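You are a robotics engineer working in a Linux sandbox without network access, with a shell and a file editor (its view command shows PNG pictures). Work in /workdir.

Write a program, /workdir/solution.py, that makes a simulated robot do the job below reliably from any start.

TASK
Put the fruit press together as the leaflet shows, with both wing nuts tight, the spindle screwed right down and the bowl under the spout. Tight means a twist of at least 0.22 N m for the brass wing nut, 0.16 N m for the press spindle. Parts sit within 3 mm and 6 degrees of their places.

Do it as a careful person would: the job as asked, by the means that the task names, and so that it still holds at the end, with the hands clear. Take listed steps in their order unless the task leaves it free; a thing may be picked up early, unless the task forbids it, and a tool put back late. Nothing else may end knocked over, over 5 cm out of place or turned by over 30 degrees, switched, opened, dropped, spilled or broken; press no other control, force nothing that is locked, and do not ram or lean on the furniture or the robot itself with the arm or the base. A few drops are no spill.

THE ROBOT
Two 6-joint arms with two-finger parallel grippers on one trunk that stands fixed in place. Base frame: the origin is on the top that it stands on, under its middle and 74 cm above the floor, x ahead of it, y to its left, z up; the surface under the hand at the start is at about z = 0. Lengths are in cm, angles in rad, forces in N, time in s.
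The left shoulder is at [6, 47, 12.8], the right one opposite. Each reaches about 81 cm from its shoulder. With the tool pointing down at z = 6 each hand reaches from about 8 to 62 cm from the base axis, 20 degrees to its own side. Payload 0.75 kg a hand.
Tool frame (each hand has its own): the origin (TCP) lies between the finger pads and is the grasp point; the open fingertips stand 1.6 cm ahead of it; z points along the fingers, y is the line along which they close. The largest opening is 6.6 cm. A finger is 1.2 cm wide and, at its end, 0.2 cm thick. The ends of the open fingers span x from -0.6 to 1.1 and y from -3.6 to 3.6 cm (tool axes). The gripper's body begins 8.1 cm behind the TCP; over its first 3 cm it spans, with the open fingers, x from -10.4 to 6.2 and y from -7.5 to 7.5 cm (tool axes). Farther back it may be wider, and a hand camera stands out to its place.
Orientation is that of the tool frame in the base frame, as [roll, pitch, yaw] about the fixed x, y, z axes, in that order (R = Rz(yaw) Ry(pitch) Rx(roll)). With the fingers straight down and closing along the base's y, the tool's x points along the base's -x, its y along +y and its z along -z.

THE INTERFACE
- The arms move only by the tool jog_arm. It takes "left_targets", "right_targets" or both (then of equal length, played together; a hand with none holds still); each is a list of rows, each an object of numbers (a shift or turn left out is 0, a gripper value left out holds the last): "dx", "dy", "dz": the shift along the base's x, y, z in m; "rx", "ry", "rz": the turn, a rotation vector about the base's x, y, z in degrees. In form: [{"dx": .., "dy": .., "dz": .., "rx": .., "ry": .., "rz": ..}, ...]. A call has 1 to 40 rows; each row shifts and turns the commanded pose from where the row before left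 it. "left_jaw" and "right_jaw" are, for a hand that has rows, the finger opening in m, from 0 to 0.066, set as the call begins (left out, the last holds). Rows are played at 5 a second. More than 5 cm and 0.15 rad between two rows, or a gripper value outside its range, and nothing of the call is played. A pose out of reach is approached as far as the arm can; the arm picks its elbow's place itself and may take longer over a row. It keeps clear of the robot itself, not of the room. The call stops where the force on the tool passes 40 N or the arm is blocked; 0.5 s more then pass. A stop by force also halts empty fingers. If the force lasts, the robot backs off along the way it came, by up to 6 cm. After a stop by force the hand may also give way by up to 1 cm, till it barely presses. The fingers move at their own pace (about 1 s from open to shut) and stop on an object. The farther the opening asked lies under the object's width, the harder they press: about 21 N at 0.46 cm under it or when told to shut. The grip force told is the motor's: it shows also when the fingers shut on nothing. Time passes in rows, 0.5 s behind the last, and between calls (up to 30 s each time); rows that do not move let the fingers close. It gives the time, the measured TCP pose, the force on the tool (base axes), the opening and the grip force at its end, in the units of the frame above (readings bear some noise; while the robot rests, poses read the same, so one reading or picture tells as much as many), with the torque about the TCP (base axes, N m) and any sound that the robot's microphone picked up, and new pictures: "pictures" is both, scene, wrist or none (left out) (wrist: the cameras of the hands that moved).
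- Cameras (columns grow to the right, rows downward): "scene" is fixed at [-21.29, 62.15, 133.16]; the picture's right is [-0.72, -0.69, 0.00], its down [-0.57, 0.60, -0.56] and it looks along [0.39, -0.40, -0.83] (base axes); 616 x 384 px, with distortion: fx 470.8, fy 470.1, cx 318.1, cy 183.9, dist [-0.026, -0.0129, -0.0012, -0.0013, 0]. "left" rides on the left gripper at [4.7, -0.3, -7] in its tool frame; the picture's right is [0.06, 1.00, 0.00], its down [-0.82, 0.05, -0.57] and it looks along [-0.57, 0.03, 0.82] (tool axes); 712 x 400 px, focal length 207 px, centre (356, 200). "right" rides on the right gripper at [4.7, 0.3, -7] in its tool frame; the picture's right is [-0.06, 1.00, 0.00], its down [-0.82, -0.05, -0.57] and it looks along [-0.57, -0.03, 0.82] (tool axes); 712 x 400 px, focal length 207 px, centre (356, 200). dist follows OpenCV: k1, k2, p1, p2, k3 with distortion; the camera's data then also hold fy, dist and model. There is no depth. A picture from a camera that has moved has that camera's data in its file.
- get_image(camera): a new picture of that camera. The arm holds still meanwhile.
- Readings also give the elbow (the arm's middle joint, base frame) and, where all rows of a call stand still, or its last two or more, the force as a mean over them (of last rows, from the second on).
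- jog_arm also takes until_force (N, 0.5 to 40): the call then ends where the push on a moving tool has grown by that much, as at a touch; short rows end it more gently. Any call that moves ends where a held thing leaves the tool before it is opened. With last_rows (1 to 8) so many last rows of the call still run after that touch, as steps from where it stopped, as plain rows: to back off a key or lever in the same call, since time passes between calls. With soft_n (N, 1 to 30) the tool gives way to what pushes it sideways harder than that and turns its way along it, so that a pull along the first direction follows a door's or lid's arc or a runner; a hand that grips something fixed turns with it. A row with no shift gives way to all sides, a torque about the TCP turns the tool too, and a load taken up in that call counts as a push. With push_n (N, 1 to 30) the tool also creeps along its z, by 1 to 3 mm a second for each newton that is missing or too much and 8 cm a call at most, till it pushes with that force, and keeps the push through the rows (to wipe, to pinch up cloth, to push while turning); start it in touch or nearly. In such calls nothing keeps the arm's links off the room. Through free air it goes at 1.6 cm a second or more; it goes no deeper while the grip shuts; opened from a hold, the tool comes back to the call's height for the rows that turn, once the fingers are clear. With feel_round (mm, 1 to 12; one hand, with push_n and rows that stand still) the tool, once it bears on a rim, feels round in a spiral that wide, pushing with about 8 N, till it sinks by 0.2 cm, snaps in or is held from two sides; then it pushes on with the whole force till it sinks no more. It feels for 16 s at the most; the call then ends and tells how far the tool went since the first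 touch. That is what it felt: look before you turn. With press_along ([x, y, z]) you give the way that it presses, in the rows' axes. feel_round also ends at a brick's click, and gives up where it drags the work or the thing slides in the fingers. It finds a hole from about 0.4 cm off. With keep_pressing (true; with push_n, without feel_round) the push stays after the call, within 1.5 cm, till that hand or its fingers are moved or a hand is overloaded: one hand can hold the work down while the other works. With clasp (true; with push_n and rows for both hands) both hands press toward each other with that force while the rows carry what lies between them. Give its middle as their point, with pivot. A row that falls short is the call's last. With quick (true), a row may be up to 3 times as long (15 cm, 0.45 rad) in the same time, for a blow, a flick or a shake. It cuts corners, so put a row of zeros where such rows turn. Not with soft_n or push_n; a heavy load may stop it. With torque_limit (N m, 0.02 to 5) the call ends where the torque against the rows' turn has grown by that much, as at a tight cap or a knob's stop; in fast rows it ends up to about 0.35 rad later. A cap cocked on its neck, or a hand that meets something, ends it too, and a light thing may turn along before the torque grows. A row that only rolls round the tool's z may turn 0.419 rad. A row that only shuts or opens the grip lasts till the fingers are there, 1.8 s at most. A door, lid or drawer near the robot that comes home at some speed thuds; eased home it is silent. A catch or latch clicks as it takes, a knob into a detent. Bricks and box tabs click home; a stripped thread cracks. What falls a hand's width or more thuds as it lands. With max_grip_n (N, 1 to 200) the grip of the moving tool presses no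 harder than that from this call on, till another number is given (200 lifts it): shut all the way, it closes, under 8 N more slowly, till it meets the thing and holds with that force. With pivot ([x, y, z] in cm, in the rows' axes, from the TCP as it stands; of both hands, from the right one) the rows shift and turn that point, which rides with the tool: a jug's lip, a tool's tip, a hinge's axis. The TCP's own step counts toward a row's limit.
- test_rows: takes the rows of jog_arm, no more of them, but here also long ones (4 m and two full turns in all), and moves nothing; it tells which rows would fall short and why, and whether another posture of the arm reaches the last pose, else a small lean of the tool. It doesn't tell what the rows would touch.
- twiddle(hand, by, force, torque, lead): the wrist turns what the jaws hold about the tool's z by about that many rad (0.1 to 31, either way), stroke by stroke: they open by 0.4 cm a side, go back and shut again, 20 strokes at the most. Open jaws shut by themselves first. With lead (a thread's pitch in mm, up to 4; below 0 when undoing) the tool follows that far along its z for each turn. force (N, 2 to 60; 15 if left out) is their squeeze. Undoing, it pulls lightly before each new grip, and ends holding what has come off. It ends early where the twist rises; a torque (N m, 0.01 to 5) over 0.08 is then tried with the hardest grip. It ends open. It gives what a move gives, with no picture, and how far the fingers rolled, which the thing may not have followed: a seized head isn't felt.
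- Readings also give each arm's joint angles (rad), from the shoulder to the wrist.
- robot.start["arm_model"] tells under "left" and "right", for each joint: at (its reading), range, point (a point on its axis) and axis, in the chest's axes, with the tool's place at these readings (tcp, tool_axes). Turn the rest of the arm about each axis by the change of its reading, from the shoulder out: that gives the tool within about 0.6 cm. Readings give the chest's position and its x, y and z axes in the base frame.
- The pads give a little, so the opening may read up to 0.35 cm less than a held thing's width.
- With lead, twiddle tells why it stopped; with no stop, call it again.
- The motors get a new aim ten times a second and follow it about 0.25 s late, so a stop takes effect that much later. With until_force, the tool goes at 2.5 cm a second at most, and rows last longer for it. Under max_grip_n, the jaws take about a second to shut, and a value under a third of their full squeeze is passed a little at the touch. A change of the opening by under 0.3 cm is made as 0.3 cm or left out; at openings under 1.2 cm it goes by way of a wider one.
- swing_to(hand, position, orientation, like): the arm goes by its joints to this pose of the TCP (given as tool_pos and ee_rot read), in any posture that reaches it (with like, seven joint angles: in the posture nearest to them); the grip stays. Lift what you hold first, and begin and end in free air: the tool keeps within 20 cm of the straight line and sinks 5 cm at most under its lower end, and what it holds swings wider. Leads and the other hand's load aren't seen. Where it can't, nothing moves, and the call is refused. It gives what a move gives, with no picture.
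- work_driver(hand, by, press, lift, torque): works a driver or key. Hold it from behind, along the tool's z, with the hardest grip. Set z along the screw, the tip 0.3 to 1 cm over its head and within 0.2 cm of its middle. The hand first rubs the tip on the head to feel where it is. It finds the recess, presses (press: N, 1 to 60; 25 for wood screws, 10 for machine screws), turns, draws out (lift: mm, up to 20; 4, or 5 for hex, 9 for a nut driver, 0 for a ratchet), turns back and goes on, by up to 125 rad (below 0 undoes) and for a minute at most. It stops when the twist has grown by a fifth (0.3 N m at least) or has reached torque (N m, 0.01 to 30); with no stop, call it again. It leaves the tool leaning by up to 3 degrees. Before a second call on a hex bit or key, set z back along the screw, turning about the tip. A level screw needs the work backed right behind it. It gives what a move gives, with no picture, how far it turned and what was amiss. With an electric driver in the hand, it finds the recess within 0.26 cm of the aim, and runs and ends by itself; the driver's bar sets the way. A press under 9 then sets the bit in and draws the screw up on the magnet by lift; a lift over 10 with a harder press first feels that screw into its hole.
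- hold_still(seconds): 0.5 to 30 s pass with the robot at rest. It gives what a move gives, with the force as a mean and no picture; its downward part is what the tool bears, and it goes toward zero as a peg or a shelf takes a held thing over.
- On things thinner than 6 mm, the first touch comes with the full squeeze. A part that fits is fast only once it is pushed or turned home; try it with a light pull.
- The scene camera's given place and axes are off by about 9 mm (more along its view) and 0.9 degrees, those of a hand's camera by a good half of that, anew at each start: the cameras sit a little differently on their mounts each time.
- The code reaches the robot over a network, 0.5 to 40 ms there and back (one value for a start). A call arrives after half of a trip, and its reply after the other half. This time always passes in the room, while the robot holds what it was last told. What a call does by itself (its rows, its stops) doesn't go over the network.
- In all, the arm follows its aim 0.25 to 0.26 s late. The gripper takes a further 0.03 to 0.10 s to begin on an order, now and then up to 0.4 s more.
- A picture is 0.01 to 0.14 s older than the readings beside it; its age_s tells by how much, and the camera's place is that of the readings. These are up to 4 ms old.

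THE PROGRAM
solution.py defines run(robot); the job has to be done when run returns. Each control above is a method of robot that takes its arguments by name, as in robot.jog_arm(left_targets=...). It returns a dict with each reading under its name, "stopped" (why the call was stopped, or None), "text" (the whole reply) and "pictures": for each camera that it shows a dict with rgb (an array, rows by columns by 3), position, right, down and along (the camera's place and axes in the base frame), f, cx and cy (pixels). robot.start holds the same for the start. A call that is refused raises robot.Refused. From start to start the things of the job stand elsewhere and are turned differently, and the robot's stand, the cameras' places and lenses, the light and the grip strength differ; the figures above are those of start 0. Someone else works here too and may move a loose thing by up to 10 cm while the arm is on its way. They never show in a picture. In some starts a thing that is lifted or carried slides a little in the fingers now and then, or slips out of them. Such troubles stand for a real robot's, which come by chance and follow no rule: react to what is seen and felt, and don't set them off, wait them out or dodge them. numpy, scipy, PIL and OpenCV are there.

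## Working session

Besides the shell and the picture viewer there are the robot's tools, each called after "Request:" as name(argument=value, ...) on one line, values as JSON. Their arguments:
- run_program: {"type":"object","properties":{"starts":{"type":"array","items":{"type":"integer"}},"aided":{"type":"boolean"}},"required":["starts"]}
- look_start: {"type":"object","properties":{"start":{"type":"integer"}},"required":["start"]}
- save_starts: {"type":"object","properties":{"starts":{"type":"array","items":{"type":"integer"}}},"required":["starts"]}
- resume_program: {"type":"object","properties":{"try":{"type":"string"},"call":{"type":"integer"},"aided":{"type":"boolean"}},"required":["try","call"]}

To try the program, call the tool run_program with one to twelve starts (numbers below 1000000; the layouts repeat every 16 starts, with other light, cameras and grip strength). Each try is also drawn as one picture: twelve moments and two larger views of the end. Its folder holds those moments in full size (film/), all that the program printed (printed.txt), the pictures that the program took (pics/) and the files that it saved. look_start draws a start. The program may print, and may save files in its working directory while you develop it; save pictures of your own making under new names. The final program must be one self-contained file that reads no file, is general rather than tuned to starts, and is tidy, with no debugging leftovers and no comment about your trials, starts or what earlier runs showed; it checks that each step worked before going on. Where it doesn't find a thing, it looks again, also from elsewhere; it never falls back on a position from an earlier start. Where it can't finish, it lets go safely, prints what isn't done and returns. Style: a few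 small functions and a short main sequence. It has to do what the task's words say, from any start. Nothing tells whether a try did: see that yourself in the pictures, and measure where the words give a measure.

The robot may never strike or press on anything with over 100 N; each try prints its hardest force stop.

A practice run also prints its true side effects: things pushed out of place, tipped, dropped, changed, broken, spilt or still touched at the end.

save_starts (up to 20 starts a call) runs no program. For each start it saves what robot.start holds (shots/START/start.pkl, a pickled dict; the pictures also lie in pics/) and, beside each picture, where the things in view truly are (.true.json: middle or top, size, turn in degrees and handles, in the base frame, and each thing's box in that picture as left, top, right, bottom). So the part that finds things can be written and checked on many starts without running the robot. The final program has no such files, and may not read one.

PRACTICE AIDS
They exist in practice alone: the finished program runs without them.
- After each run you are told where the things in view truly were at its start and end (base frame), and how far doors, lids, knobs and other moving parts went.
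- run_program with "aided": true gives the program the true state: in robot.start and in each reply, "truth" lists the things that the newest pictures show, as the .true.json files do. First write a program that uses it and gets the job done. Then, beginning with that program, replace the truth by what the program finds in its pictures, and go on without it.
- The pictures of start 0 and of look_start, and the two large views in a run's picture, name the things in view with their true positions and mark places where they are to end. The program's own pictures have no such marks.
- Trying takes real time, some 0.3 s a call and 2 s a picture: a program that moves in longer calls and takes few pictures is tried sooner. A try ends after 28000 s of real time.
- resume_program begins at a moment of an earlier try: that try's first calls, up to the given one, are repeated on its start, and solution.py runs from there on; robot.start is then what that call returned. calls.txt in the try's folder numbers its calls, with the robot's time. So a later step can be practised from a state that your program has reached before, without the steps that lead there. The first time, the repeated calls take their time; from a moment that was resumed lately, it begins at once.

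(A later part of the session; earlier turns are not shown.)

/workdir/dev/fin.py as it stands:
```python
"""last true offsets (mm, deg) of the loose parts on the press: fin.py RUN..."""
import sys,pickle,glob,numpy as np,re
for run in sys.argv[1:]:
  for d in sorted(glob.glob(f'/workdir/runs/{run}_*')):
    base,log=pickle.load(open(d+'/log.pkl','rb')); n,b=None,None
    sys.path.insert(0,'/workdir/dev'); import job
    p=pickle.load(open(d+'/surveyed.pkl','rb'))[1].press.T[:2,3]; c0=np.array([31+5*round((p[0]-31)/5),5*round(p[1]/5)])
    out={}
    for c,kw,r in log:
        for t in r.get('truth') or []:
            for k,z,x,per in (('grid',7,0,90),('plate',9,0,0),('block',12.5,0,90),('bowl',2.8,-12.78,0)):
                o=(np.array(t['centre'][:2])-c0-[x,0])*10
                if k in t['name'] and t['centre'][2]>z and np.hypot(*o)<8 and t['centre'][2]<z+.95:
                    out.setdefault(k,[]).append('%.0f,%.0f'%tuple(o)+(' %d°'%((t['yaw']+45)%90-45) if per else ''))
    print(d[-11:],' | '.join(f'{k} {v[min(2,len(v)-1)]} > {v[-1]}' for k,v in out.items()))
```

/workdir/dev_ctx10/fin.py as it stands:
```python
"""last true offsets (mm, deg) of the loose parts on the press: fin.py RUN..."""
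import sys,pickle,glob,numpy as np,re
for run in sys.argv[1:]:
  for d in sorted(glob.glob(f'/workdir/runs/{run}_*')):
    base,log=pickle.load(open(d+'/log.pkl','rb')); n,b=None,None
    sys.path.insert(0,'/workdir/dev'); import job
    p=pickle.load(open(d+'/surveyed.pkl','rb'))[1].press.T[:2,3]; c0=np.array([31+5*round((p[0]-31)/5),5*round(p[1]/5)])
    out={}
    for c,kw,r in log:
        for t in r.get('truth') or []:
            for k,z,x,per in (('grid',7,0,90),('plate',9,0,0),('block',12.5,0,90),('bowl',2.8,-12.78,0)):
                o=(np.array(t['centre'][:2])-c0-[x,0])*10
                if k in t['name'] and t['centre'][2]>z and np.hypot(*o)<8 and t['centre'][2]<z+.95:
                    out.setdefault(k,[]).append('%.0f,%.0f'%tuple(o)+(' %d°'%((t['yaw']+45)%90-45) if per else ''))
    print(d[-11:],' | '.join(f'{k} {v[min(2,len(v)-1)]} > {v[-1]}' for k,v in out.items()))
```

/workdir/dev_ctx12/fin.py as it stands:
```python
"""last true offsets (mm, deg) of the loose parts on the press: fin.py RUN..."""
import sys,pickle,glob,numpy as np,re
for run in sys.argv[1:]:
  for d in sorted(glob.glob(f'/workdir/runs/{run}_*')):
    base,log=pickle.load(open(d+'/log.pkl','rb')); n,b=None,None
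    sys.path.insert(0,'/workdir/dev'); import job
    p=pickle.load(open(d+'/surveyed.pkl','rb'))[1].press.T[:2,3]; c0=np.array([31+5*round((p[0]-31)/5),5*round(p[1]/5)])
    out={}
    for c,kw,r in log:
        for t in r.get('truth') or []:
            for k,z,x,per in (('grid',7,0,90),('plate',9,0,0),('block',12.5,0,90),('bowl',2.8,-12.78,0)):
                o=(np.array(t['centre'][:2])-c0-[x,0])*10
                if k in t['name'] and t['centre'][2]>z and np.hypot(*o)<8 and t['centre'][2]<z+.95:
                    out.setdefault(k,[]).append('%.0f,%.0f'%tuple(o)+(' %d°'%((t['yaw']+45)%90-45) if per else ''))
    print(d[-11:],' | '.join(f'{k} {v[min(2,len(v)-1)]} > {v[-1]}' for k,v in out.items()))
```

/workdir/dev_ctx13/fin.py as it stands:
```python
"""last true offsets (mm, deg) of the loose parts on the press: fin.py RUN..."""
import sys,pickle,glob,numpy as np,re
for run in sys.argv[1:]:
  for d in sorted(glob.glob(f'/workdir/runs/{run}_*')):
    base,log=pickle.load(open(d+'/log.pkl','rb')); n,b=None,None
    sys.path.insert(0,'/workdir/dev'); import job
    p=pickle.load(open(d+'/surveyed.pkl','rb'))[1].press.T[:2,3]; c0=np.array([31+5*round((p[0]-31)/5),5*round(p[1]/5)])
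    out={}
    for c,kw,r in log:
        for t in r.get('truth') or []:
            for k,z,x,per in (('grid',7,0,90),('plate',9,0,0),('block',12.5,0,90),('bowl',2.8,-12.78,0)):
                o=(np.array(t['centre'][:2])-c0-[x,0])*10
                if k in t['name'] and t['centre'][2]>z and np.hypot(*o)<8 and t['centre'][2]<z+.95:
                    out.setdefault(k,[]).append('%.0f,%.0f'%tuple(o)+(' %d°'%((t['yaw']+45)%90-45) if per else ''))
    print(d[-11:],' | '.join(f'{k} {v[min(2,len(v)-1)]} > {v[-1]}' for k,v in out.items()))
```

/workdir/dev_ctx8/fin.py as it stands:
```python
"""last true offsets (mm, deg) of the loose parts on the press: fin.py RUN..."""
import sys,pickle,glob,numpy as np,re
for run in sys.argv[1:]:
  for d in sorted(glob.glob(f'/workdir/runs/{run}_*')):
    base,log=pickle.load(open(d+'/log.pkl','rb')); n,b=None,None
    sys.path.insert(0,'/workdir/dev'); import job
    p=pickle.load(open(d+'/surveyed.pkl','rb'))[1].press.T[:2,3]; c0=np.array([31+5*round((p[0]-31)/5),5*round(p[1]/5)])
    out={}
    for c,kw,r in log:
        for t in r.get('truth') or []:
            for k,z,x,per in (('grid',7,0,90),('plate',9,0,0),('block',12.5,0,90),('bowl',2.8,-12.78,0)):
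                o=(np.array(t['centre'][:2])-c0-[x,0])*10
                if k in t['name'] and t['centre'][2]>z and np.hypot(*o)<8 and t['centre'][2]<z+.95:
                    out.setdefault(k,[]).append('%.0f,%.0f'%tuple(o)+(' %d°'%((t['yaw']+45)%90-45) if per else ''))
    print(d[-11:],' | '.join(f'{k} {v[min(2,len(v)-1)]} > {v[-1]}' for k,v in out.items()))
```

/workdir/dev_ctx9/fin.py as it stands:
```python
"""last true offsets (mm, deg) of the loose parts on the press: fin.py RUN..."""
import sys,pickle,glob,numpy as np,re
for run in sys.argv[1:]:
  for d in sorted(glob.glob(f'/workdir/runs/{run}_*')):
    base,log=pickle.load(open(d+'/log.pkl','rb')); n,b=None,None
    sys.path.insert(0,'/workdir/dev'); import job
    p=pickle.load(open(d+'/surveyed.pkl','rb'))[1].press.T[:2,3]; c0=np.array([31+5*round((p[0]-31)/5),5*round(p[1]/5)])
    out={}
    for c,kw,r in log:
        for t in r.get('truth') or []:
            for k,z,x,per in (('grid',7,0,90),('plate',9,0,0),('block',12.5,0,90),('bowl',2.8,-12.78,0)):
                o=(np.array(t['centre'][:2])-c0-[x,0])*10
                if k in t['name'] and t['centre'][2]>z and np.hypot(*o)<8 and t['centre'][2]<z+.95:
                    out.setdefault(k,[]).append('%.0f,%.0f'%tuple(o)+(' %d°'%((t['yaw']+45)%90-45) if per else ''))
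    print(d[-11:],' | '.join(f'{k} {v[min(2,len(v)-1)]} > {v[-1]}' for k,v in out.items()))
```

```bash
cd /workdir; cat dev/plan.py; cat dev/sight.py
```

```text
import itertools
from collections import namedtuple
from sight import *
from scipy.sparse.csgraph import dijkstra

# ---------------------------------------------------------------- keeping clear


class Room:
    """A map of heights that tells how near a point comes to anything."""
    CELL, CORNER = 0.2, np.array([-20.0, -100.0])
    STEPS = np.array([0, 1, 2, 4, 6, 9, 13, 18, 25, 35])

    def __init__(self, bodies, extent):
        height = np.zeros((600, 1000), np.float32)
        for corners in sorted((put(T, s['corners']) for shape, T in bodies for s in shape.solids),
                              key=lambda c: c[:, 2].max()):
            ji = np.rint((corners[:, :2] - self.CORNER)[:, ::-1] / self.CELL * 16).astype(np.int32)
            cv2.fillConvexPoly(height, cv2.convexHull(ji), float(corners[:, 2].max()), shift=4)
        back, right = ((np.array([extent[0, 1] + 0.5, extent[1, 0] - 4]) - self.CORNER) / self.CELL).astype(int)
        height[back:], height[:, :max(right, 0)] = 200, 200
        layers = [height]
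        for grow in np.diff(self.STEPS):
            layers.append(cv2.dilate(layers[-1], cv2.getStructuringElement(cv2.MORPH_ELLIPSE, (2 * grow + 1,) * 2)))
        self.layers = np.stack(layers, -1)

    def gap(self, pts):
        ij = np.clip(np.rint((pts[..., :2] - self.CORNER) / self.CELL).astype(int), 0, [599, 999])
        above = pts[..., 2:].astype(np.float32) - self.layers[ij[..., 0], ij[..., 1]]
        return np.minimum(above, (self.STEPS * self.CELL + 0.05).astype(np.float32)).max(-1)


def lattice(xs, ys, zs, step):
    """Points on the faces of a box."""
    axes = [np.linspace(*s, int(np.ceil(abs(s[1] - s[0]) / step)) + 1) for s in (xs, ys, zs)]
    pts = np.stack(np.meshgrid(*axes), -1).reshape(-1, 3)
    return pts[((pts == pts.min(0)) | (pts == pts.max(0))).any(1)]


def finger_points(width):
    rim = [np.r_[s, (s + np.roll(s, 1, 0))[::2] / 2] for s in (FINGER_TIP + [0, 0, 0.15], FINGER_ROOT)]
    pts = np.vstack([rim[0] + share * (rim[1] - rim[0]) for share in (0, 0.1, 0.22, 0.36, 0.52, 0.72, 1)])
    pts = pts + [0, width / 2, 0]
    return np.r_[pts, pts * [1, -1, 1]]


def gripper_points(width):
    roots = lattice((-2.3, 3), (width / 2 + 0.6, width / 2 + 3.2), (-4.8, -7.5), 2.7)
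    rail = lattice((-3.4, 6), (-7.4, 7.4), (-8.3, -11.5), 2.5)
    housing = lattice((-10.8, -4), (-2.7, 2.7), (-9.7, -14.5), 2.8)
    return np.r_[roots, roots * [1, -1, 1], rail, housing, lattice((-3.5, 3.5), (-3.5, 3.5), (-14, -21), 3.6)]


def spread(poses, pts):
    return np.einsum('nij,kj->nki', poses[:, :3, :3], pts) + poses[:, None, :3, 3]


def clearance(room, arm, q, width, load=None):
    """How near the arm, with what it holds, comes to the room at these joint readings."""
    _, fore, tool = links(arm.shoulder + arm.cal[12:15], q + arm.error(q, arm.cal))
    parts = [(tool, finger_points(width), 0), (tool, gripper_points(width), 0.6),
             (fore, np.c_[np.zeros((6, 2)), 6 * np.arange(6)], 4)] + [(tool, load, 0)] * (load is not None)
    return np.min([room.gap(spread(T, pts)).min(1) - radius for T, pts, radius in parts], 0)


def cramp(arm, q):
    """The cost of bringing the knuckles so near the arm's own base that the robot may stop short."""
    knuckles = spread(links(arm.shoulder, q)[2], [[0, -3, -2.8], [0, 3, -2.8]]) - arm.shoulder - [0.8, 0, -10.9]
    return 2.5 * np.clip(16.3 - np.linalg.norm(knuckles, axis=2).min(1), 0, 5)


def route(room, arm, goal, width, load):
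    """A roomy way to the goal: joint readings, and the least clearance of each leg. None if there is none."""
    ends = np.array([arm.q, goal])
    nodes = [ends]
    for T in arm.place(ends):
        home = np.r_[unit((arm.shoulder - T[:3, 3])[:2]), 0]
        aside = np.cross(home, [0, 0, 1])
        shifts = [[0, 0, up] + back * home for up, back in ((2, 0), (5, 0), (10, 0), (4, 3), (9, 4), (14, 9), (20, 16))]
        shifts += [-d * T[:3, 2] for d in (3, 7, 13)] + [[0, 0, 2] + 3 * d for d in (aside, -aside, home, -home)]
        leaning = [nudge(np.r_[T[:3, 3] + up * (0.1 * home + [0, 0, 1]), -0.018 * up * aside]) @ pose(R=T[:3, :3])
                   for up in (3, 8)]
        nodes.append(arm.solve(np.array([pose(shift) @ T for shift in shifts] + leaning)))
    nodes.append([[waist, -0.15, 1.45, 0, 1.5, roll] for waist, roll in ends[:, [0, 5]]])
    nodes = np.vstack(nodes)
    free = clearance(room, arm, nodes, width, load)
    nodes = nodes[(np.arange(len(nodes)) < 2) | reachable(nodes) & (free > 0.3)]
    length = np.linalg.norm((nodes[:, None] - nodes) * [45, 45, 35, 15, 20, 10], axis=2) + 1.5
    stretch = 40 * np.clip(span(nodes) - REACH + 1.5, 0, 2)
    cost, least = length + stretch + stretch[:, None], {}
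    while True:
        before = dijkstra(cost, indices=0, return_predecessors=True)[1]
        way = [1]
        while way[0] > 0:
            way.insert(0, before[way[0]])
        if way[0] < 0:
            return None
        legs = list(zip(way, way[1:]))
        if all(leg in least for leg in legs):
            return [(nodes[b], least[a, b]) for a, b in legs]
        for a, b in set(legs) - set(least):
            gaps = clearance(room, arm, np.linspace(nodes[a], nodes[b], int(length[a, b] / 0.8) + 3), width, load)
            floor = min([0.3] + [free[k] - 0.1 for k in (a, b) if k < 2])
            least[a, b] = least[b, a] = gaps.min()
            crowding = 12 * np.mean(np.clip(1 - gaps / 3, 0, 1) ** 2)
            cost[a, b] = cost[b, a] = cost[a, b] + length[a, b] * crowding if gaps.min() > floor else np.inf


# ---------------------------------------------------------------- choosing how to take a part

PAD = np.array([0.28, 0, 1.15])
TILTS = (-8, 0, 8, 16, 24, 32, 40, 48, 56)
Grip = namedtuple('Grip', 'T width opening cost')


def grips(low, yaws, width, opening, turns=(0,), tilts=TILTS, cost=0.0, rest=UPRIGHT, best=6, ease=25):
    """Tool poses in a part's frame that bring the fingertips down to the point low, the part lying as in rest."""
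    found = []
    for turned, yaw, tilt in itertools.product(turns, yaws, tilts):
        p = np.add(low, [0, 0, 0.55 * np.cos(np.radians(tilt)) + 0.57 * abs(np.sin(np.radians(tilt)))])
        T = at(yaw=turned) @ inv(rest) @ aimed(p, yaw, tilt) @ pose(-PAD)
        found.append(Grip(T, width, opening, cost + ((tilt - best) / ease) ** 2))
    return found


GRIPS = dict(
    grid=grips((0, 0, 0.45), (0, 180), 1.4, 3.2),
    plate=grips((0, 0, 1.8), range(0, 360, 15), 3.14, 5.4),
    block=grips((0, 0, 0.5), range(0, 360, 90), 4.6, 6.4),
    stave=grips((0, 0, 6), (90, 270), 1.2, 2.6, ease=19) + grips((0, 0, 6.3), (0, 180), 4.4, 5.2, cost=1.5, ease=19)
    + grips((0, 1.1, 6), (90, 270), 1.2, 2.6, (0, 180), cost=0.7, ease=19),
    hoop=grips((7.28, 0, 0.75), (90, 270), 1.15, 2.8, range(0, 360, 45), TILTS[:4]),
    beam=grips((0, 0, 0.25), (0, 180), 3, 4.8) + grips((3, 0, 0.25), (0, 180), 3, 4.8, (0, 180), cost=1.5),
    nut=grips((0, 0, 0.25), (0, 180), 1.84, 3.4, tilts=TILTS[:7], ease=18)
    + grips((0, 0, 0.9), (90, 270), 4.46, 5.7, tilts=(-24, -16, *TILTS[:4]), cost=5),
    spindle=grips((0, 0, 5.1), (0, 180), 2.2, 3.8)
    + grips((-0.9, 0, 0.3), (180,), 1.4, 2.6, (0, 180), (-8, 0, 10, 20, 28, 36), 0, LYING, 28)
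    + grips((-0.9, 0, 0.3), (0,), 1.4, 2.6, (0, 180), (8, 0, -10, -20, -28, -36), 0.5, LYING, -28)
    + sum((grips((2.2, y, 0.4), (90, 270), 1.2, 2.6, (0, 180), (-10, 5, 20), 4, LYING) for y in (-2.2, 2.2)), []),
    bowl=grips((0, 0, 1.4), range(0, 360, 15), 5.5, 6.6))
PINCHES = grips((7.03, 0, 0.7), (90, 270), 1.55, 4.2, range(0, 360, 45), TILTS[:7])
LIFT = dict(grid=2, plate=2, block=1.5, stave=3, hoop=2, beam=3.8, nut=1.2, spindle=1.5, bowl=0.5)
DEEPER = dict(spindle=0.3)  # a round shank is safe only well between the fingers, their tips on the table
BACK = 2.8
Fall = namedtuple('Fall', 'rest righted grips')


def grounded(shape, T):
    """How a shape stands on the table over the origin when it is turned as in T."""
    corners = put(T, shape.corners)
    return pose([*(corners.min(0) + corners.max(0))[:2] / -2, -corners[:, 2].min()]) @ T


def tipped(kind, deg, yaw):
    """How a thing, turned by yaw, stands on the table when it is tipped by so many degrees toward x."""
    return grounded(SHAPES[kind], turn('y', deg) @ turn('z', yaw))


def fall(kind, deg, yaw, heights, width, opening, left=0):
    """A way to lie fallen over, the pose from which the thing stands again, and its grips at heights along it.

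    The steep grips at the first height swing it up; the others only carry it."""
    rest = tipped(kind, deg, yaw)
    z = max(0.15, put(rest, SHAPES[kind].corners)[:, 2].max() - 1.8)
    found = [grips((put(rest, (0, 0, height))[0], 0, z), (0, 180), width, opening, rest=rest, ease=40, cost=0.3 * k,
                   tilts=(0, 12, 24) + (42, 48, 52, 56) * (k == 0)) for k, height in enumerate(heights)]
    return Fall(rest, tipped(kind, left, yaw), sum(found, []))


def rolled(deg, left, lows, width, opening):
    """A way for the beam to lie rolled over, the pose from which it rolls back, and its grips at the points lows."""
    rest = tipped('beam', deg, 90)
    found = [grips(low, (90, 270), width, opening, rest=rest, tilts=(0, 12, 24)) for low in lows]
    return Fall(rest, tipped('beam', left, 90), sum(found, []))


def on_edge():
    """The hoop on its edge, the pose from which it sinks flat, and its grips on the sides that are uppermost."""
    rest = tipped('hoop', 90, 0)
    found = grips((0, 0, 14.4), (90, 270), 1.7, 3.2, (-45, 0, 45), (-32, -16, 0, 16, 32), rest=rest, best=0, ease=40)
    return Fall(rest, tipped('hoop', 28, 0), found)


FALLS = dict(hoop=[on_edge()],
             beam=[rolled(90, 45, [(-0.43, y, 1.6) for y in (-2.6, 2.6)], 1.35, 2.6),
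                   rolled(180, 125, [(0, 0, 1.1)], 3, 3.9)],
             stave=[fall('stave', 90, 0, (6, 4, 1.5, 7.2), 4.4, 5.6), fall('stave', 90, 90, (6, 4, 1, 7.2), 1.2, 2.6)],
             block=[fall('block', 90, 0, [1.4], 4.6, 6)],
             nut=[fall('nut', 90, 90, [1.55], 4.46, 5.7), fall('nut', 126, 90, [1.55], 4.46, 5.7, 28)])


def headroom(room, thing):
    """How high a thing has to be lifted to come free: one that lies aslant may be hooked on something."""
    depth = -room.gap(put(thing.T, part_points(thing.shape))).min() if 0.05 < abs(thing.T[2, 2]) < 0.97 else 0
    return np.clip(depth + 0.5, LIFT[thing.kind], 8)


def effort(room, arm, lift, poses, chosen):
    """What it costs to hold a part at each pose (rows) by each chosen grip (columns); inf where it can't be done."""
    cost = np.full((len(poses), len(chosen)), np.inf)
    for k, grip in enumerate(chosen):
        tools = np.array(poses) @ grip.T
        q = arm.solve(np.stack([tools, at(z=lift) @ tools, tools @ at(z=-BACK)]))
        ok = reachable(q, 0.3).all(0) & (tools[:, 2, 2] < 0.05)
        if ok.any():
            q = q[:, ok]
            gap = [clearance(room, arm, row, grip.opening) for row in q]
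            strain = np.clip(span(q).max(0) - REACH + 3, 0, 3) ** 2 / 6 + np.clip(abs(q[0, :, 5]) - 1.9, 0, 1)
            crowding = 2 * np.clip(1 - np.minimum(gap[1], gap[2]) / 1.5, 0, 1) ** 2
            cost[ok, k] = np.where(np.min(gap, 0) > 0.1, strain + crowding + cramp(arm, q[0]), np.inf)
    return cost


def stopovers(room, shape, rest, yaws):
    """Poses on the table in front of the robot in which a thing can be set down with room round it."""
    free = cv2.distanceTransform((room.layers[..., 0] <= 0).astype(np.uint8), cv2.DIST_L2, 5) * room.CELL
    spots, pts, found = np.mgrid[12:50:1.5, -39:40:1.5].reshape(2, -1).T, part_points(shape), []
    for yaw in yaws:
        i, j = np.rint((spots[:, None] + put(at(yaw=yaw) @ rest, pts)[:, :2] - room.CORNER) / room.CELL).astype(int).T
        gap = free[i, j].min(0)
        merit = [np.minimum(gap, 7) - 0.12 * np.hypot(*((spots - (22, y)) * (1, 2)).T) for y in (0, -15, 15, -30, 30)]
        best = {np.where(gap > 1.5, m, -99).argmax() for m in merit}
        found += [at(*spots[k], 0, yaw) @ rest for k in best if gap[k] > 1.5]
    return found


def hops(room, arms, thing, chosen, goals, stops, shunned):
    """The cheapest way to one of the goals, by way of stops: its cost and its first arm, grip and pose's index."""
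    cost = np.block([[effort(room, arm, lift, poses, chosen) for arm in arms]
                     for lift, poses in ((headroom(room, thing), [thing.T]), (LIFT[thing.kind], goals + stops))])
    extra = np.array([4 + grip.cost + sum(1.5 * (g.width == grip.width) + 3 * (abs(g.T - grip.T)[:3, :3].max() < 0.3)
                                          for a, g in shunned if a is arm) for arm in arms for grip in chosen])
    total, before = dijkstra([(row + cost + extra).min(1) for row in cost], indices=0, return_predecessors=True)
    k = 1 + total[1:1 + len(goals)].argmin()
    best = total[k]
    while before[k] > 0:
        k = before[k]
    option = (cost[0] + cost[k] + extra).argmin()
    return best, arms[option // len(chosen)], chosen[option % len(chosen)], k - 1


PROD_TURNS = np.array([aimed((0, 0, 0), yaw, tilt) @ turn('z', roll) @ at(z=-1.5) for yaw in range(0, 360, 20)
                       for tilt in (0, 15, 30, 45) for roll in (0, 90, 180, 270)[:4 if tilt else 1]])


def prod(rooms, arm, tips):
    """The cost and the tool poses of the easiest way to lead the shut fingertips through points, each in its room."""
    tools = np.array([pose(tip) for tip in tips]) @ PROD_TURNS[:, None]
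    tools = tools[reachable(arm.solve(tools), 0.5).all(1)]
    for k, room in enumerate(rooms):
        tools = tools[clearance(room, arm, arm.solve(tools[:, k]), 0) > 0.15]
    q = arm.solve(tools[:, 1])
    cost = 0.2 * abs(q[:, 5]) + 4 * (1 + tools[:, 1, 2, 2]) + cramp(arm, q)
    return (cost.min(), tools[cost.argmin()]) if len(tools) else (np.inf, None)


def shoves(crowded, room, arms, thing):
    """Ways to push a thing toward an open spot that an arm reaches well: the cost, the arm and the tool's poses.

    The crowded room has the thing in it."""
    pts, middle = put(thing.T, part_points(thing.shape)), thing.middle
    ground = pts[:, 2].min()
    free = cv2.dilate((room.layers[..., 0] < ground + 0.4).astype(np.uint8), np.ones((7, 7), np.uint8))
    free = cv2.distanceTransform(free, cv2.DIST_L2, 5) * room.CELL
    for heading, length in itertools.product(range(0, 360, 15), (3, 7)):
        way = put(at(yaw=heading), (1, 0, 0))
        swept = pts + np.arange(1, length + 1)[:, None, None] * way
        gaps = free[tuple(np.rint((swept[..., :2] - room.CORNER) / room.CELL).astype(int).T)].min(0)
        behind, end = middle + way * (((pts - middle) @ way).min() - 1.1), middle + length * way
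        far = min(np.linalg.norm((end - arm.shoulder)[:2]) for arm in arms)
        worth = min(gaps[-1], 8) - 1.5 * max(far - 54, 0) - 0.1 * np.linalg.norm(end - (25, 0, 0))
        tips = [(*(behind + on * way)[:2], ground + up)
                for on, up in ((0, 4.5), (0, 0.8), (length / 2, 0.8), (length + 1, 0.8))]
< truncated lines 274-302 >
...ht = view.chance(uv[k]), (view.T[2, 3] - z) ** 2 * (6 / far[k]) ** 4
                total[k] += chance * weight[:, None]
                top[k], seen[k] = np.maximum(top[k], chance), seen[k] + weight
            mean = (total + 0.003) / (seen[:, None] + 0.01)
            self.layers[z] = [a.reshape(*self.xy.shape[:2], -1).astype(np.float32) for a in (mean, top, seen)]
        return self.layers[z]

    def stencil(self, shape, rest):
        """The heights and stuffs of a thing's upper faces, and a margin round it."""
        n = int((np.linalg.norm(put(rest, shape.corners)[:, :2], axis=1).max() + 2) / self.cell)
        xy = np.mgrid[-n:n + 1, -n:n + 1].reshape(2, -1).T * self.cell
        eye, rays = np.array([0, 0, 800.0]), unit(np.c_[xy, np.full(len(xy), -800)])
        far, stuff = shape.cast(put(inv(rest), eye), rays @ rest[:3, :3])
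        z, stuff = np.rint(800 + far * rays[:, 2] - 0.3).reshape(2 * n + 1, -1) + 0.3, stuff.reshape(2 * n + 1, -1)
        gap = cv2.distanceTransform((stuff == ANY).astype(np.uint8), cv2.DIST_L2, 3) * self.cell
        patches = [(h, s, (z == h) & (stuff == s)) for h, s in set(zip(z[stuff > 0], stuff[stuff > 0]))]
        return patches, (gap > 0.4) & (gap < 1.6)

    def search(self, shape, rest, yaws, count=3, around=(GREEN,), ground=0.0):
        """The likeliest poses of a thing that lies as in rest, with their scores."""
        patches, margin = self.stencil(shape, rest)
        shares = np.sqrt([p[2].sum() for p in patches])
        free = self.layer(ground)[1][..., around].max(-1)
        best, heading = np.zeros(free.shape), np.zeros(free.shape)
        for yaw in yaws:
            M = cv2.getRotationMatrix2D((len(margin) // 2,) * 2, yaw, 1)

            def cover(image, patch):
                patch = cv2.warpAffine(patch.astype(np.float32), M, margin.shape)
                return cv2.filter2D(image, -1, patch / patch.sum(), borderType=cv2.BORDER_CONSTANT)

            own = sum(share * np.sqrt(abs(cover(self.layer(z)[0][..., stuff], patch)))
                      for share, (z, stuff, patch) in zip(shares / shares.sum(), patches))
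            score = own ** 2 * (0.15 + 0.85 * cover(free, margin) ** 2)
            heading, best = np.where(score > best, yaw, heading), np.maximum(score, best)
        found = []
        for _ in range(count):
            i = np.unravel_index(best.argmax(), best.shape)
            found.append((best[i], at(*self.xy[i], 0, heading[i]) @ rest))
            best[np.linalg.norm(self.xy - self.xy[i], axis=2) < 3] = 0
        return found


def on_table(T, x):
    """T shifted over the table and turned about its upright."""
    return pose(T[:3, 3] + [x[0], x[1], 0], spin(2, x[2])[:3, :3] @ T[:3, :3])


def finger_terms(views, cals):
    terms = []
    for view in views:
        if not hasattr(view, 'bare'):
            view.bare, view.fingers = copy.copy(view), fingers(view.width)
            view.bare.blind = np.zeros_like(view.blind)
        terms.append((view.bare, view.arm.mount @ nudge(cals[view.arm][6:12]), view.fingers, np.eye(4), ()))
    return terms


def fit_mount(arm, views):
    """Find how the camera sits on the gripper from the outlines of the fingers, starting from many guesses."""
    def attempt(shift, views, reaches):
        x, tally = adjust(lambda x: finger_terms(views, {arm: np.r_[np.zeros(6), x]}), shift, CAL_SIGMA[6:12], reaches)
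        return x, tally[:, 1].sum() / tally[:, 0].sum() - 0.001 * ((x / CAL_SIGMA[6:12]) ** 2).sum()

    guesses = [np.r_[s, 0, 0, 0] * CAL_SIGMA[6:12] for s in itertools.product((-3, -1.5, 0, 1.5, 3), repeat=3)]
    x, _ = max((attempt(guess, views[:2], (12, 8, 5, 3)) for guess in guesses), key=lambda found: found[1])
    arm.cal[6:12] = attempt(x, views, (6, 4, 3))[0]
    for view in views:
        arm.mask(view)


def find_press(arms, views):
    """The rough pose of the press, and the arms' joint offsets that make all views agree on it."""
    marks = np.array([[0, 0, 7], [MAT, 0, BOARD], [-5, POST, BOARD], [-5, -POST, BOARD]])
    sights = []
    for view in views:
        chart = Chart([view], (5, 80), (-50, 50), 0.6)
        score, T = chart.search(SHAPES['press'], np.eye(4), range(-60, 61, 5), 1, (GREEN, RED))[0]
        uv = view.pixels(put(T, marks))
        if view.shows(uv[:2]).all() and view.chance(uv[:2], [RED, WOOD]).min() > 0.3:
            sights.append((view, uv, T, score))
    if any(sum(s[0].arm is arm for s in sights) < 1 for arm in arms):
        return None
    start = np.median([[*T[:2, 3], np.radians(yaw_of(T))] for _, _, T, _ in sights], 0)

    def misses(x):
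        out = [(x[3:] / np.tile(CAL_SIGMA[:6], 2))]
        for view, uv, _, score in sights:
            k = 3 + 6 * arms.index(view.arm)
            view.T = view.arm.camera(view.q, np.r_[x[k:k + 6], view.arm.cal[6:]])
            out.append((view.pixels(put(on_table(np.eye(4), x), marks)) - uv).ravel() / 6)
        return np.concatenate(out)

    x = least_squares(misses, np.r_[start, np.zeros(12)], loss='soft_l1', x_scale='jac').x
    for k, arm in enumerate(arms):
        arm.cal[:6] = x[3 + 6 * k:9 + 6 * k]
    return on_table(np.eye(4), x)


def calibrate(arms, views, things, reaches):
    """Fit the arms' errors and the places of things to all views at once."""
    n = len(CAL_SIGMA)
    pairs = [(view, k) for view in views for k, thing in enumerate(things)
             if np.linalg.norm(thing.T[:3, 3] - view.T[:3, 3]) < 55]
    hands = [view for arm in arms for view in [v for v in views if v.arm is arm][:4]]

    def terms(x):
        cals = {arm: x[k * n:(k + 1) * n] for k, arm in enumerate(arms)}
        bodies = [(thing.shape, on_table(thing.T, d)) for thing, d in zip(things, x[2 * n:].reshape(-1, 3))]
        cameras = {view: view.arm.camera(view.q, cals[view.arm]) for view in views}
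        return [(view, cameras[view], *bodies[k], [TABLE, *bodies[:k], *bodies[k + 1:]])
                for view, k in pairs] + finger_terms(hands, cals)

    x = np.concatenate([arm.cal for arm in arms] + [np.zeros(3 * len(things))])
    x, tally = adjust(terms, x, np.r_[CAL_SIGMA, CAL_SIGMA, np.tile([3, 3, 0.2], len(things))], reaches)
    for k, arm in enumerate(arms):
        arm.cal = x[k * n:(k + 1) * n]
    for view in views:
        view.arm.mask(view)
    for thing, d in zip(things, x[2 * n:].reshape(-1, 3)):
        thing.T = on_table(thing.T, d)
    return tally[:len(pairs), 1].sum() / tally[:len(pairs), 0].sum()


def fit(views, shape, T, sigma, others=(), pivot=None, reaches=(8, 5, 3, 3)):
    """A pose refined within sigma (along and about the axes of pivot), and the share of its edges that were seen."""
    pivot = pose(put(T, shape.corners.mean(0))) if pivot is None else pivot
    cameras, rest = [view.T for view in views], inv(pivot) @ T

    def terms(x):
        moved = pivot @ nudge(x) @ rest
        return [(view, camera, shape, moved, [TABLE, *others]) for view, camera in zip(views, cameras)]

    x, tally = adjust(terms, np.zeros(6), sigma, reaches)
    return pivot @ nudge(x) @ rest, tally[:, 1].sum() / (tally[:, 0].sum() + 3)


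def best_fit(views, shape, guesses, sigma, others, reaches=(8, 5, 3, 3)):
    return max((fit(views, shape, T, sigma, others, reaches=reaches) for T in guesses), key=lambda found: found[1])


def evidence(views, shape, T, others):
    """How much more (-1 to 1) the colours suit a thing at T than what would show there without it."""
    total, count = 0.0, 0.0
    for view in views:
        corners = np.clip(view.pixels(put(T, shape.corners)), 0, view.size)
        uv = np.stack(np.meshgrid(*np.linspace(corners.min(0), corners.max(0), 30).T), -1).reshape(-1, 2)
        uv = uv[view.shows(uv)]
        (near, own), (far, behind) = (view.cast(bodies, view.rays(uv)) for bodies in ([(shape, T)], [TABLE, *others]))
        k = (near < far) & (own != behind)
        total += (view.chance(uv[k], own[k]) - view.chance(uv[k], behind[k])).sum()
        count += k.sum() + 0.1 * (near < far).sum()
    return total / (count + 20)


def believed(views, kind, T, support, others):
    """Whether edges and colours bear out a thing at T.

    Clear edges will do for metal, which mirrors what is near, and for a thing in front of its own colour."""
    if kind in METAL and support > 0.45:
        return True
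    return support > 0.32 and evidence(views, SHAPES[kind], T, others) > (0.22 if support < 0.58 else -0.05)


def nearest(views, p, count=4):
    seeing = [view for view in views if view.shows(view.pixels(p), 8)]
    return sorted(seeing, key=lambda view: np.linalg.norm(view.T[:3, 3] - p))[:count]


UPRIGHT, LYING = np.eye(4), at(-4, 0, 1.1) @ turn('y', 90) @ turn('z', 90)
RESTS = dict(  # how each thing may rest, the turn after which it looks the same, and the step of the search
    staves=[(UPRIGHT, 180, 5)], stave=[(UPRIGHT, 180, 10)],
    stand=[(UPRIGHT, 90, 10)], grid=[(UPRIGHT, 180, 10)], plate=[(UPRIGHT, 1, 1)],
    block=[(UPRIGHT, 90, 10)], hoop=[(UPRIGHT, 45, 5)], beam=[(UPRIGHT, 180, 3)], nut=[(UPRIGHT, 180, 15)],
    bowl=[(UPRIGHT, 1, 1)], spindle=[(LYING, 360, 10), (UPRIGHT, 180, 10)])
LEVELS = dict(press=(BOARD, BROWN), rack=(2.2, WOOD))
ON_TABLE, ROLLED = (1, 1, 0.001, 0.0001, 0.0001, 0.2), (1, 1, 0.001, 0.03, 0.03, 0.2)
IN_SLOT, PROPPED = (0.2, 0.2, 0.15, 0.04, 0.04, 0.02), (0.6, 0.6, 0.6, 0.12, 0.12, 0.1)


def propped(thing, props):
    """The pose in which a thing, raised and leaned, would lie on the low props under it; None on even ground."""
    pts = put(thing.T, part_points(thing.shape))
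    ground = np.zeros(len(pts))
    for corners in (put(prop.T, s['corners']) for prop in props for s in prop.shape.solids):
        if corners[:, 2].max() < 3.9:
            over = Delaunay(corners[:, :2]).find_simplex(pts[:, :2]) >= 0
            ground[over] = np.maximum(ground[over], corners[:, 2].max())
    if np.ptp(ground) < 0.3:
        return None
    plane = np.c_[np.ones(len(pts)), (pts - thing.middle)[:, :2]]
    z, a, b = linprog([1, 0, 0], -plane, pts[:, 2] - ground, bounds=[(None, None), (-0.4, 0.4), (-0.4, 0.4)]).x
    return pose(thing.middle) @ nudge(np.r_[0, 0, z, b, -a, 0]) @ pose(-thing.middle) @ thing.T


def find(kind, chart, known, falls=(), props=(), base=None):
    """The best sighting of a thing that isn't among the known ones, or None.

    It is sought on the table or on a base. It may also lie as in one of falls, or partly on one of props."""
    best, merit = None, 0.07
    others = [thing.body for thing in known]
    level, stuff = LEVELS[base.kind] if base else (0.0, WOOD if kind == 'spindle' else GREEN)
    for rest, period, step in RESTS[kind] + [(rest, 360, min(10, RESTS[kind][0][2])) for rest in falls]:
        yaws = range(0, period, step)
        for score, T in chart.search(SHAPES[kind], at(z=level) @ rest, yaws, 6, (GREEN, stuff), level):
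            guess = Thing(kind, T)
            under = [k for k in known if k.kind != 'stand' and k.covers(guess.middle)]
            if under != [base] * bool(base) or score < merit:
                continue
            views = nearest(chart.views, guess.middle)
            for T, play in ((T, ROLLED if kind == 'spindle' else ON_TABLE), (propped(guess, props), PROPPED)):
                T, support = (T, 0) if T is None else fit(views, guess.shape, T, play, others)
                if props and support > .3: note('  cand', kind, T[2, :3], score, support, evidence(views, guess.shape, T, others), Thing(kind, T).middle)  # dev
                if score * support ** 2 > merit and believed(views, kind, T, support, others):
                    best, merit = Thing(kind, T), score * support ** 2
    return best


class Surplus:
    """Where views show more of a shape's colours than the known bodies account for."""

    def __init__(self, views, shape, known):
        self.views, self.maps = views, []
        for view in views:
            uv = 2 * np.moveaxis(np.indices(view.size // 2), 0, -1)
            far, behind = (a.reshape(uv.shape[:2]) for a in view.cast([TABLE, *known], view.rays(uv.reshape(-1, 2))))
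            gain = view.chance(uv)[..., np.unique(shape.stuff)].max(-1) - view.chance(uv, behind)
            self.maps.append((far * view.shows(uv), cv2.dilate(gain, np.ones((3, 3), np.uint8))))

    def of(self, pts):
        """The mean surplus (-1 to 1) over each set of points; hidden ones count for little."""
        total, count = 0.0, 0.0
        for view, (far, gain) in zip(self.views, self.maps):
            u, v = np.moveaxis(np.clip(np.rint(view.pixels(pts) / 2), 0, view.size // 2 - 1).astype(int), -1, 0)
            seen = np.linalg.norm(pts - view.T[:3, 3], axis=-1) < far[u, v] + 0.3
            total, count = total + (gain[u, v] * seen).sum(-1), count + (0.2 + 0.8 * seen).sum(-1)
        return total / count


def hunt(shape, views, known, around):
    """Guesses at the pose of a thing that lies at any slant near a point, bred from random ones."""
    rng, surplus, middle = np.random.default_rng(0), Surplus(views, shape, known), shape.corners.mean(0)
    pts = rng.permutation(part_points(shape))[:32] - middle
    spots = rng.uniform((-22, -22, 0), (22, 22, 20), (300000, 3)) + (*around[:2], 0)
    spots = spots[surplus.of(spots[:, None]).argsort()[-600:]]
    turns = Rotation.random(40000, rng)
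    places = rng.choice(spots, len(turns)) - turns.apply(rng.choice(pts, len(turns)))
    best = surplus.of(pts @ turns.inv().as_matrix() + places[:, None]).argsort()[-120:]
    turns, places = turns[best], places[best]
    for step in np.geomspace(1, 0.2, 12):
        jolts = rng.normal(0, step, (len(places), 30, 6)) * (np.arange(30) > 0)[:, None]
        turns = Rotation.from_rotvec(jolts[..., 3:].reshape(-1, 3) / abs(pts).max()) * turns[np.arange(3600) // 30]
        places = (places[:, None] + jolts[..., :3] / 2).reshape(-1, 3)
        merits = surplus.of(pts @ turns.inv().as_matrix() + places[:, None])
        best = merits.reshape(-1, 30).argmax(1) + np.arange(0, 3600, 30)
        turns, places, merits = turns[best], places[best], merits[best]
    note('hunt', np.sort(merits)[::-12])  # dev
    return [pose(places[k], turns[k].as_matrix()) @ pose(-middle) for k in merits.argsort()[-30:]]


def table_extent(views):
    """The spans of the green table top in x and y."""
    chart = Chart(views, (-10, 95), (-95, 95), 0.6)
    green = cv2.erode((chart.layer(0.0)[1][..., GREEN] > 0.95).astype(np.uint8), np.ones((7, 7), np.uint8))
    xy = chart.xy[(green.sum(1) > 20)[:, None] & (green.sum(0) > 12)]
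    return np.c_[xy.min(0) - 1.8, xy.max(0) + 1.8]


def find_leaflet(chart):
    """The pose of the leaflet's foot."""
    T = chart.search(SHAPES['sheet'], UPRIGHT, range(-30, 31, 2), 1)[0][1]
    views = nearest(chart.views, T[:3, 3], 5)
    fits = [fit(views, SHAPES['page'], T @ at(0, y), (1.5, 3, 0.001, 0.0001, 0.03, 0.06), pivot=T @ at(0, y),
                reaches=(20, 12, 6, 3)) for y in range(-12, 13, 4)]
    T = max(fits, key=lambda found: found[1])[0]
    return at(*T[:2, 3], 0, yaw_of(T))
```

```bash
cd /workdir; sed -n 268,300p dev/plan.py; ls runs/054_start136 | head -40; grep -n "RELOCATE\|MISHAP\|PLAN\|SHOVE\|TRACE\|REFIT" runs/054_start136/notes.txt | tail -50; cat dev/exp_full.py; cat dev/replay.py
```

```text
        gaps = free[tuple(np.rint((swept[..., :2] - room.CORNER) / room.CELL).astype(int).T)].min(0)
        behind, end = middle + way * (((pts - middle) @ way).min() - 1.1), middle + length * way
        far = min(np.linalg.norm((end - arm.shoulder)[:2]) for arm in arms)
        worth = min(gaps[-1], 8) - 1.5 * max(far - 54, 0) - 0.1 * np.linalg.norm(end - (25, 0, 0))
        tips = [(*(behind + on * way)[:2], ground + up)
                for on, up in ((0, 4.5), (0, 0.8), (length / 2, 0.8), (length + 1, 0.8))]
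        for arm in arms if gaps.all() else ():
            cost, tools = prod((crowded, crowded, room, room), arm, tips)
            yield cost - worth, arm, tools
block0.pkl
calls.txt
film
film.png
grid0.pkl
log.pkl
notes.txt
o
pics
plate0.pkl
printed.txt
solution.py
start.pkl
stave0.pkl
stave1.pkl
stave2.pkl
stave3.pkl
stave4.pkl
stave5.pkl
stave6.pkl
surveyed.pkl
61:[125] PLAN block 4.06 right 4.6 tilt 8 [ 0.   0.  11.8] up1.0 True
70:[139] MISHAP stopped in row 5 (right hand): the held thing left the tool; the commanded pose is now the measured one T [ 34.2 -67.6   1.2] y84 t0 f0.0
75:[145] RELOCATE block [ 33.63 -67.62   1.21] t0 T [ 34.2 -67.6   1.2] y84 t0 f0.0
76:[145] PLAN block 4.01 right 4.6 tilt 8 [ 0.   0.  11.8] up1.0 True
95:[171] PLAN stave 11.43 left 4.4 tilt 8 [15.  0.  0.] up1.0 False
108:[191] PLAN stave 5.82 right 4.4 tilt 16 [2.61 6.29 6.4 ] up1.0 True
128:[221] PLAN stave 9.65 right 1.2 tilt 48 [6.29 2.61 6.4 ] up1.0 True
147:[247] PLAN stave 8.13 left 1.2 tilt 8 [16.5  0.   0. ] up1.0 False
160:[267] PLAN stave 4.1 right 1.2 tilt 0 [ 2.61 -6.29  6.4 ] up1.0 True
183:[301] PLAN stave 8.04 left 1.2 tilt 8 [16.5  0.   0. ] up1.0 False
196:[322] PLAN stave 4.03 right 1.2 tilt 8 [-2.61  6.29  6.4 ] up1.0 True
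216:[352] PLAN stave 6.79 left 1.2 tilt 32 [-6.29 -2.61  6.4 ] up1.0 True
239:[392] PLAN stave 8.04 left 1.2 tilt 8 [16.5  0.   0. ] up1.0 False
251:[415] PLAN stave 4.03 right 1.2 tilt 8 [ 6.29 -2.61  6.4 ] up1.0 True
271:[440] PLAN stave 8.02 left 1.2 tilt 8 [16.5  0.   0. ] up1.0 False
284:[461] PLAN stave 4.01 right 1.2 tilt 8 [-6.29  2.61  6.4 ] up1.0 True
307:[497] PLAN stave 8.02 left 1.2 tilt 8 [16.5  0.   0. ] up1.0 False
320:[520] PLAN stave 4.01 right 1.2 tilt 8 [-2.61 -6.29  6.4 ] up1.0 True
330:[535] MISHAP stopped in row 20 (right hand): the held thing left the tool; the commanded pose is now the measured one T [34.7 -7.5 10.4] y157 t0 f6.4
335:[541] REFIT stave 1 0.18 -0.5 [-0.3  0.5 -0.8 -2.3  0.2  5. ] T [ 34.7 -12.7  10.4] y-158 t0 f6.4
336:[541] REFIT stave 16 0.22 -0.7 [-2.2 25.5 12.4 45.   0.3 -0.2] T [ 34.7 -12.7  10.4] y-158 t0 f6.4
392:[580] TRACE 8 0.65 0.81 [ 53.56 -44.49   1.79] -0.05
393:[580] RELOCATE stave [ 53.56 -44.49   1.79] t87 T [ 54.1 -44.5   1.5] y5 t89 f0.0
394:[580] PLAN stave inf left 4.4 tilt 20 [22.5  30.   -0.12] up1.0 False
395:[580] MISHAP the stave is out of reach T [ 54.1 -44.5   1.5] y5 t89 f0.0
441:[623] TRACE 8 0.65 0.86 [ 53.64 -44.54   1.69] 0.03
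442:[623] RELOCATE stave [ 53.64 -44.54   1.69] t88 T [ 54.1 -44.5   1.5] y5 t89 f0.0
443:[623] PLAN stave inf left 4.4 tilt 19 [22.5  30.   -0.12] up1.0 False
444:[623] MISHAP the stave is out of reach T [ 54.1 -44.5   1.5] y5 t89 f0.0
467:[646] RELOCATE stave [38.43 11.51  1.57] t89 T [38.4 -3.7 10.4] y112 t0 f6.4
468:[646] PLAN stave inf left 4.4 tilt 2 [22.5  30.   -0.12] up1.0 False
469:[646] MISHAP the stave is out of reach T [38.4 -3.7 10.4] y112 t0 f6.4
533:[694] TRACE 8 0.62 0.4 [41.89 21.57  1.54] 0.0
534:[694] RELOCATE stave [41.89 21.57  1.54] t89 T [43.6 -3.7 10.4] y-112 t0 f6.4
535:[694] PLAN stave inf left 4.4 tilt 4 [22.5  30.   -0.12] up1.0 False
536:[694] MISHAP the stave is out of reach T [43.6 -3.7 10.4] y-112 t0 f6.4
586:[717] RELOCATE stave [38.01 19.51  1.68] t88 T [38.4 -3.7 10.4] y112 t0 f6.4
587:[717] PLAN stave inf left 4.4 tilt 2 [22.5  30.   -0.12] up1.0 False
588:[717] MISHAP the stave is out of reach T [38.4 -3.7 10.4] y112 t0 f6.4
663:[760] TRACE 8 0.59 0.26 [39.64 -6.78 12.08] 0.51
664:[760] RELOCATE stave [39.64 -6.78 12.08] t59 T [38.4 -3.7 10.4] y112 t0 f6.4
665:[760] PLAN stave 10.35 right 4.4 tilt 8 [10.67 10.33  0.6 ] up0.0 False
671:[774] MISHAP the fingers missed the stave T [38.4 -3.7 10.4] y112 t0 f6.4
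682:[784] REFIT stave 1 0.3 -0.28 [ 0.6  0.1 -2.8  0.2 -4.  -1.1] T [38.4 -3.7 10.4] y112 t0 f6.4
683:[784] REFIT stave 16 0.35 -0.17 [ -8.8  -4.4   1.8 -11.8  24.    5.7] T [38.4 -3.7 10.4] y112 t0 f6.4
715:[803] RELOCATE stave [38.38 11.43  1.48] t91 T [38.4 -3.7 10.4] y112 t0 f6.4
716:[803] PLAN stave inf left 4.4 tilt 2 [22.5  30.   -0.12] up1.0 False
717:[803] MISHAP the stave is out of reach T [38.4 -3.7 10.4] y112 t0 f6.4
787:[851] TRACE 8 0.49 0.17 [41.9  21.53  1.69] 0.0
788:[851] RELOCATE stave LOST T [38.4 -3.7 10.4] y112 t0 f6.4
from job import *
from rec import Rec
import traceback
def flow(b,until=None):
    for kind in PLACES:
        for i,place in enumerate(hardest_first(b,kind)):
            there=[t for t in b.all(kind) if t.placed and min(np.linalg.norm((b.press.T@T-t.T)[:2,3]) for T in place)<1.5]
            b.kind=kind
            if not there: install(b,kind,place); keep(b,kind+str(i)+'t'*(kind in THREADS))
        if kind==until: return
    b.go_home()
def run(robot,start=None,until=None,before=None):
    pickle.dump(robot.start,open('start.pkl','wb')); robot=Rec(robot); D.out=open('notes.txt','w')
    if start: b=restore(robot,start)
    else: b=Bench(robot); D.link=b.link
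    try:
        b.kind='survey'
        if not start: b.survey(); keep(b,'surveyed')
        if before: before(b)
        flow(b,until)
        print('done')
    except Exception as e:
        traceback.print_exc(file=D.out); note(b.link.reply['text'][:300]); print('FAIL',len(robot.log),b.kind,repr(e))
    robot.save()
"""offline stand-in for the robot: gives back a run's logged replies and pictures"""
import pickle,glob,json,cv2,numpy as np,os
from job import *
def picture(f):
    p=json.load(open(f[:-3]+'json')); p['rgb']=np.ascontiguousarray(cv2.imread(f)[:,:,::-1]); return p
class Replay:
    class Refused(Exception): pass
    def __init__(s,run,at=0):
        s.dir=d='/workdir/runs/'+run; s.base,s.all=pickle.load(open(d+'/log.pkl','rb'))
        F=sorted(glob.glob(d+'/pics/*_left.png')+glob.glob(d+'/pics/*_right.png'),key=lambda f:int(os.path.basename(f).split('_')[0]))
        first=[f for f in F if os.path.basename(f).startswith('000')]; F=[f for f in F if f not in first]
        idx=[i for i,(c,kw,r) in enumerate(s.all) if kw.get('pictures')]
        assert len(idx)==len(F),(len(idx),len(F)); s.files=dict(zip(idx,F))
        s.log=[None]*(1+at-s.base if at else 1)
        if at: s.start=s.reply(at-s.base-1)
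        else:
            n=int(run.split('start')[1]); s.start=pickle.load(open(d+'/start.pkl' if os.path.exists(d+'/start.pkl') else f'/workdir/shots/{n}/start.pkl','rb'))
    def reply(s,i):
        r=dict(s.all[i][2]); r['pictures']={}
        if i in s.files: r['pictures'][s.files[i].split('_')[-1][:-4]]=picture(s.files[i])
        return r
    def jog_arm(s,**kw):
        i=len(s.log)-1; s.log.append(None)
        old=s.all[i][1]; assert set(old)==set(kw),('diverged',i+1+s.base,old.keys(),kw.keys())
        return s.reply(i)
def bench_at(run,name):
    """the bench of a checkpoint, and the replay that goes on from it"""
    path=f'/workdir/runs/{run}/{name}.pkl'; n=pickle.load(open(path,'rb'))[0]
    R=Replay(run,n); base=R.base; b=restore(R,path); R.base=base; return b,R
def view_at(b,R,call):
    """the view that a call returned"""
    b.link.reply=R.reply(call-R.base-1); name=list(b.link.reply['pictures'])[0]
    return [a for a in b.arms if a.name==name][0].view()
def calls_with_pictures(R,a,z): return [i+1+R.base for i in R.files if a<=i+1+R.base<=z]
```

```bash
cd /workdir; python dev/fin.py 054 2>&1 | tail -30; ls runs/054_start139 runs/054_start139/film
```

```text
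54_start128 grid 0,-1 0° > -1,0 0° | plate 0,0 > 0,0 | block -3,0 0° > -1,0 0° | bowl -0,0 > -0,0
54_start129 grid 0,1 0° > 0,-1 0° | plate -2,-1 > 0,-2 | block 0,1 0° > -1,-1 0° | bowl 1,0 > 1,0
54_start130 grid 1,1 0° > 0,0 0° | plate -1,-1 > -1,-1 | block -1,0 0° > 1,0 0° | bowl 2,-1 > -0,0
54_start131 grid 0,-2 0° > 0,2 0° | plate 0,1 > 0,1 | block 0,0 0° > 0,0 -1° | bowl 3,-1 > 2,0
54_start132 grid 0,0 0° > 0,0 0° | plate -1,-1 > -1,-1 | block -2,2 1° > 1,0 0° | bowl 1,-1 > 1,-1
54_start133 grid -1,2 0° > 0,0 0° | plate 0,-1 > 0,-1 | block 0,0 0° > 0,0 0° | bowl 1,0 > 1,0
54_start134 grid -1,1 0° > -1,1 0° | plate 0,0 > 0,0 | block 1,0 0° > 0,0 0° | bowl 2,0 > 1,0
54_start135 grid 0,0 0° > 0,2 0° | plate 1,-1 > 1,0 | block -1,0 0° > 0,0 0° | bowl 1,0 > 1,0
54_start136 grid 0,0 0° > 0,0 0° | plate 0,0 > 0,-1 | block 0,0 0° > 0,0 0°
54_start137 grid -1,-1 0° > -1,0 0° | plate 0,0 > 0,0 | block 0,0 0° > 0,-1 0° | bowl 2,0 > 1,1
54_start138 grid 0,0 0° > 0,1 0° | plate 0,-1 > 0,-1 | block 0,0 0° > 0,0 0° | bowl 1,2 > 1,-1
54_start139 grid 0,0 0° > 1,1 0° | plate 0,1 > 0,1 | block 0,1 0° > -1,0 1°
runs/054_start139:
beam0.pkl
block0.pkl
bowl0.pkl
calls.txt
film
film.png
grid0.pkl
hoop0.pkl
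log.pkl
notes.txt
nut0t.pkl
nut1t.pkl
nut_in0.pkl
nut_in1.pkl
o
pics
plate0.pkl
printed.txt
solution.py
spindle0t.pkl
spindle_in0.pkl
start.pkl
stave0.pkl
stave1.pkl
stave2.pkl
stave3.pkl
stave4.pkl
stave5.pkl
stave6.pkl
stave7.pkl
surveyed.pkl

runs/054_start139/film:
00_0s.png
01_46s.png
02_149s.png
03_258s.png
04_395s.png
05_607s.png
06_930s.png
07_1145s.png
08_1408s.png
09_1734s.png
10_2248s.png
11_2693s.png
```

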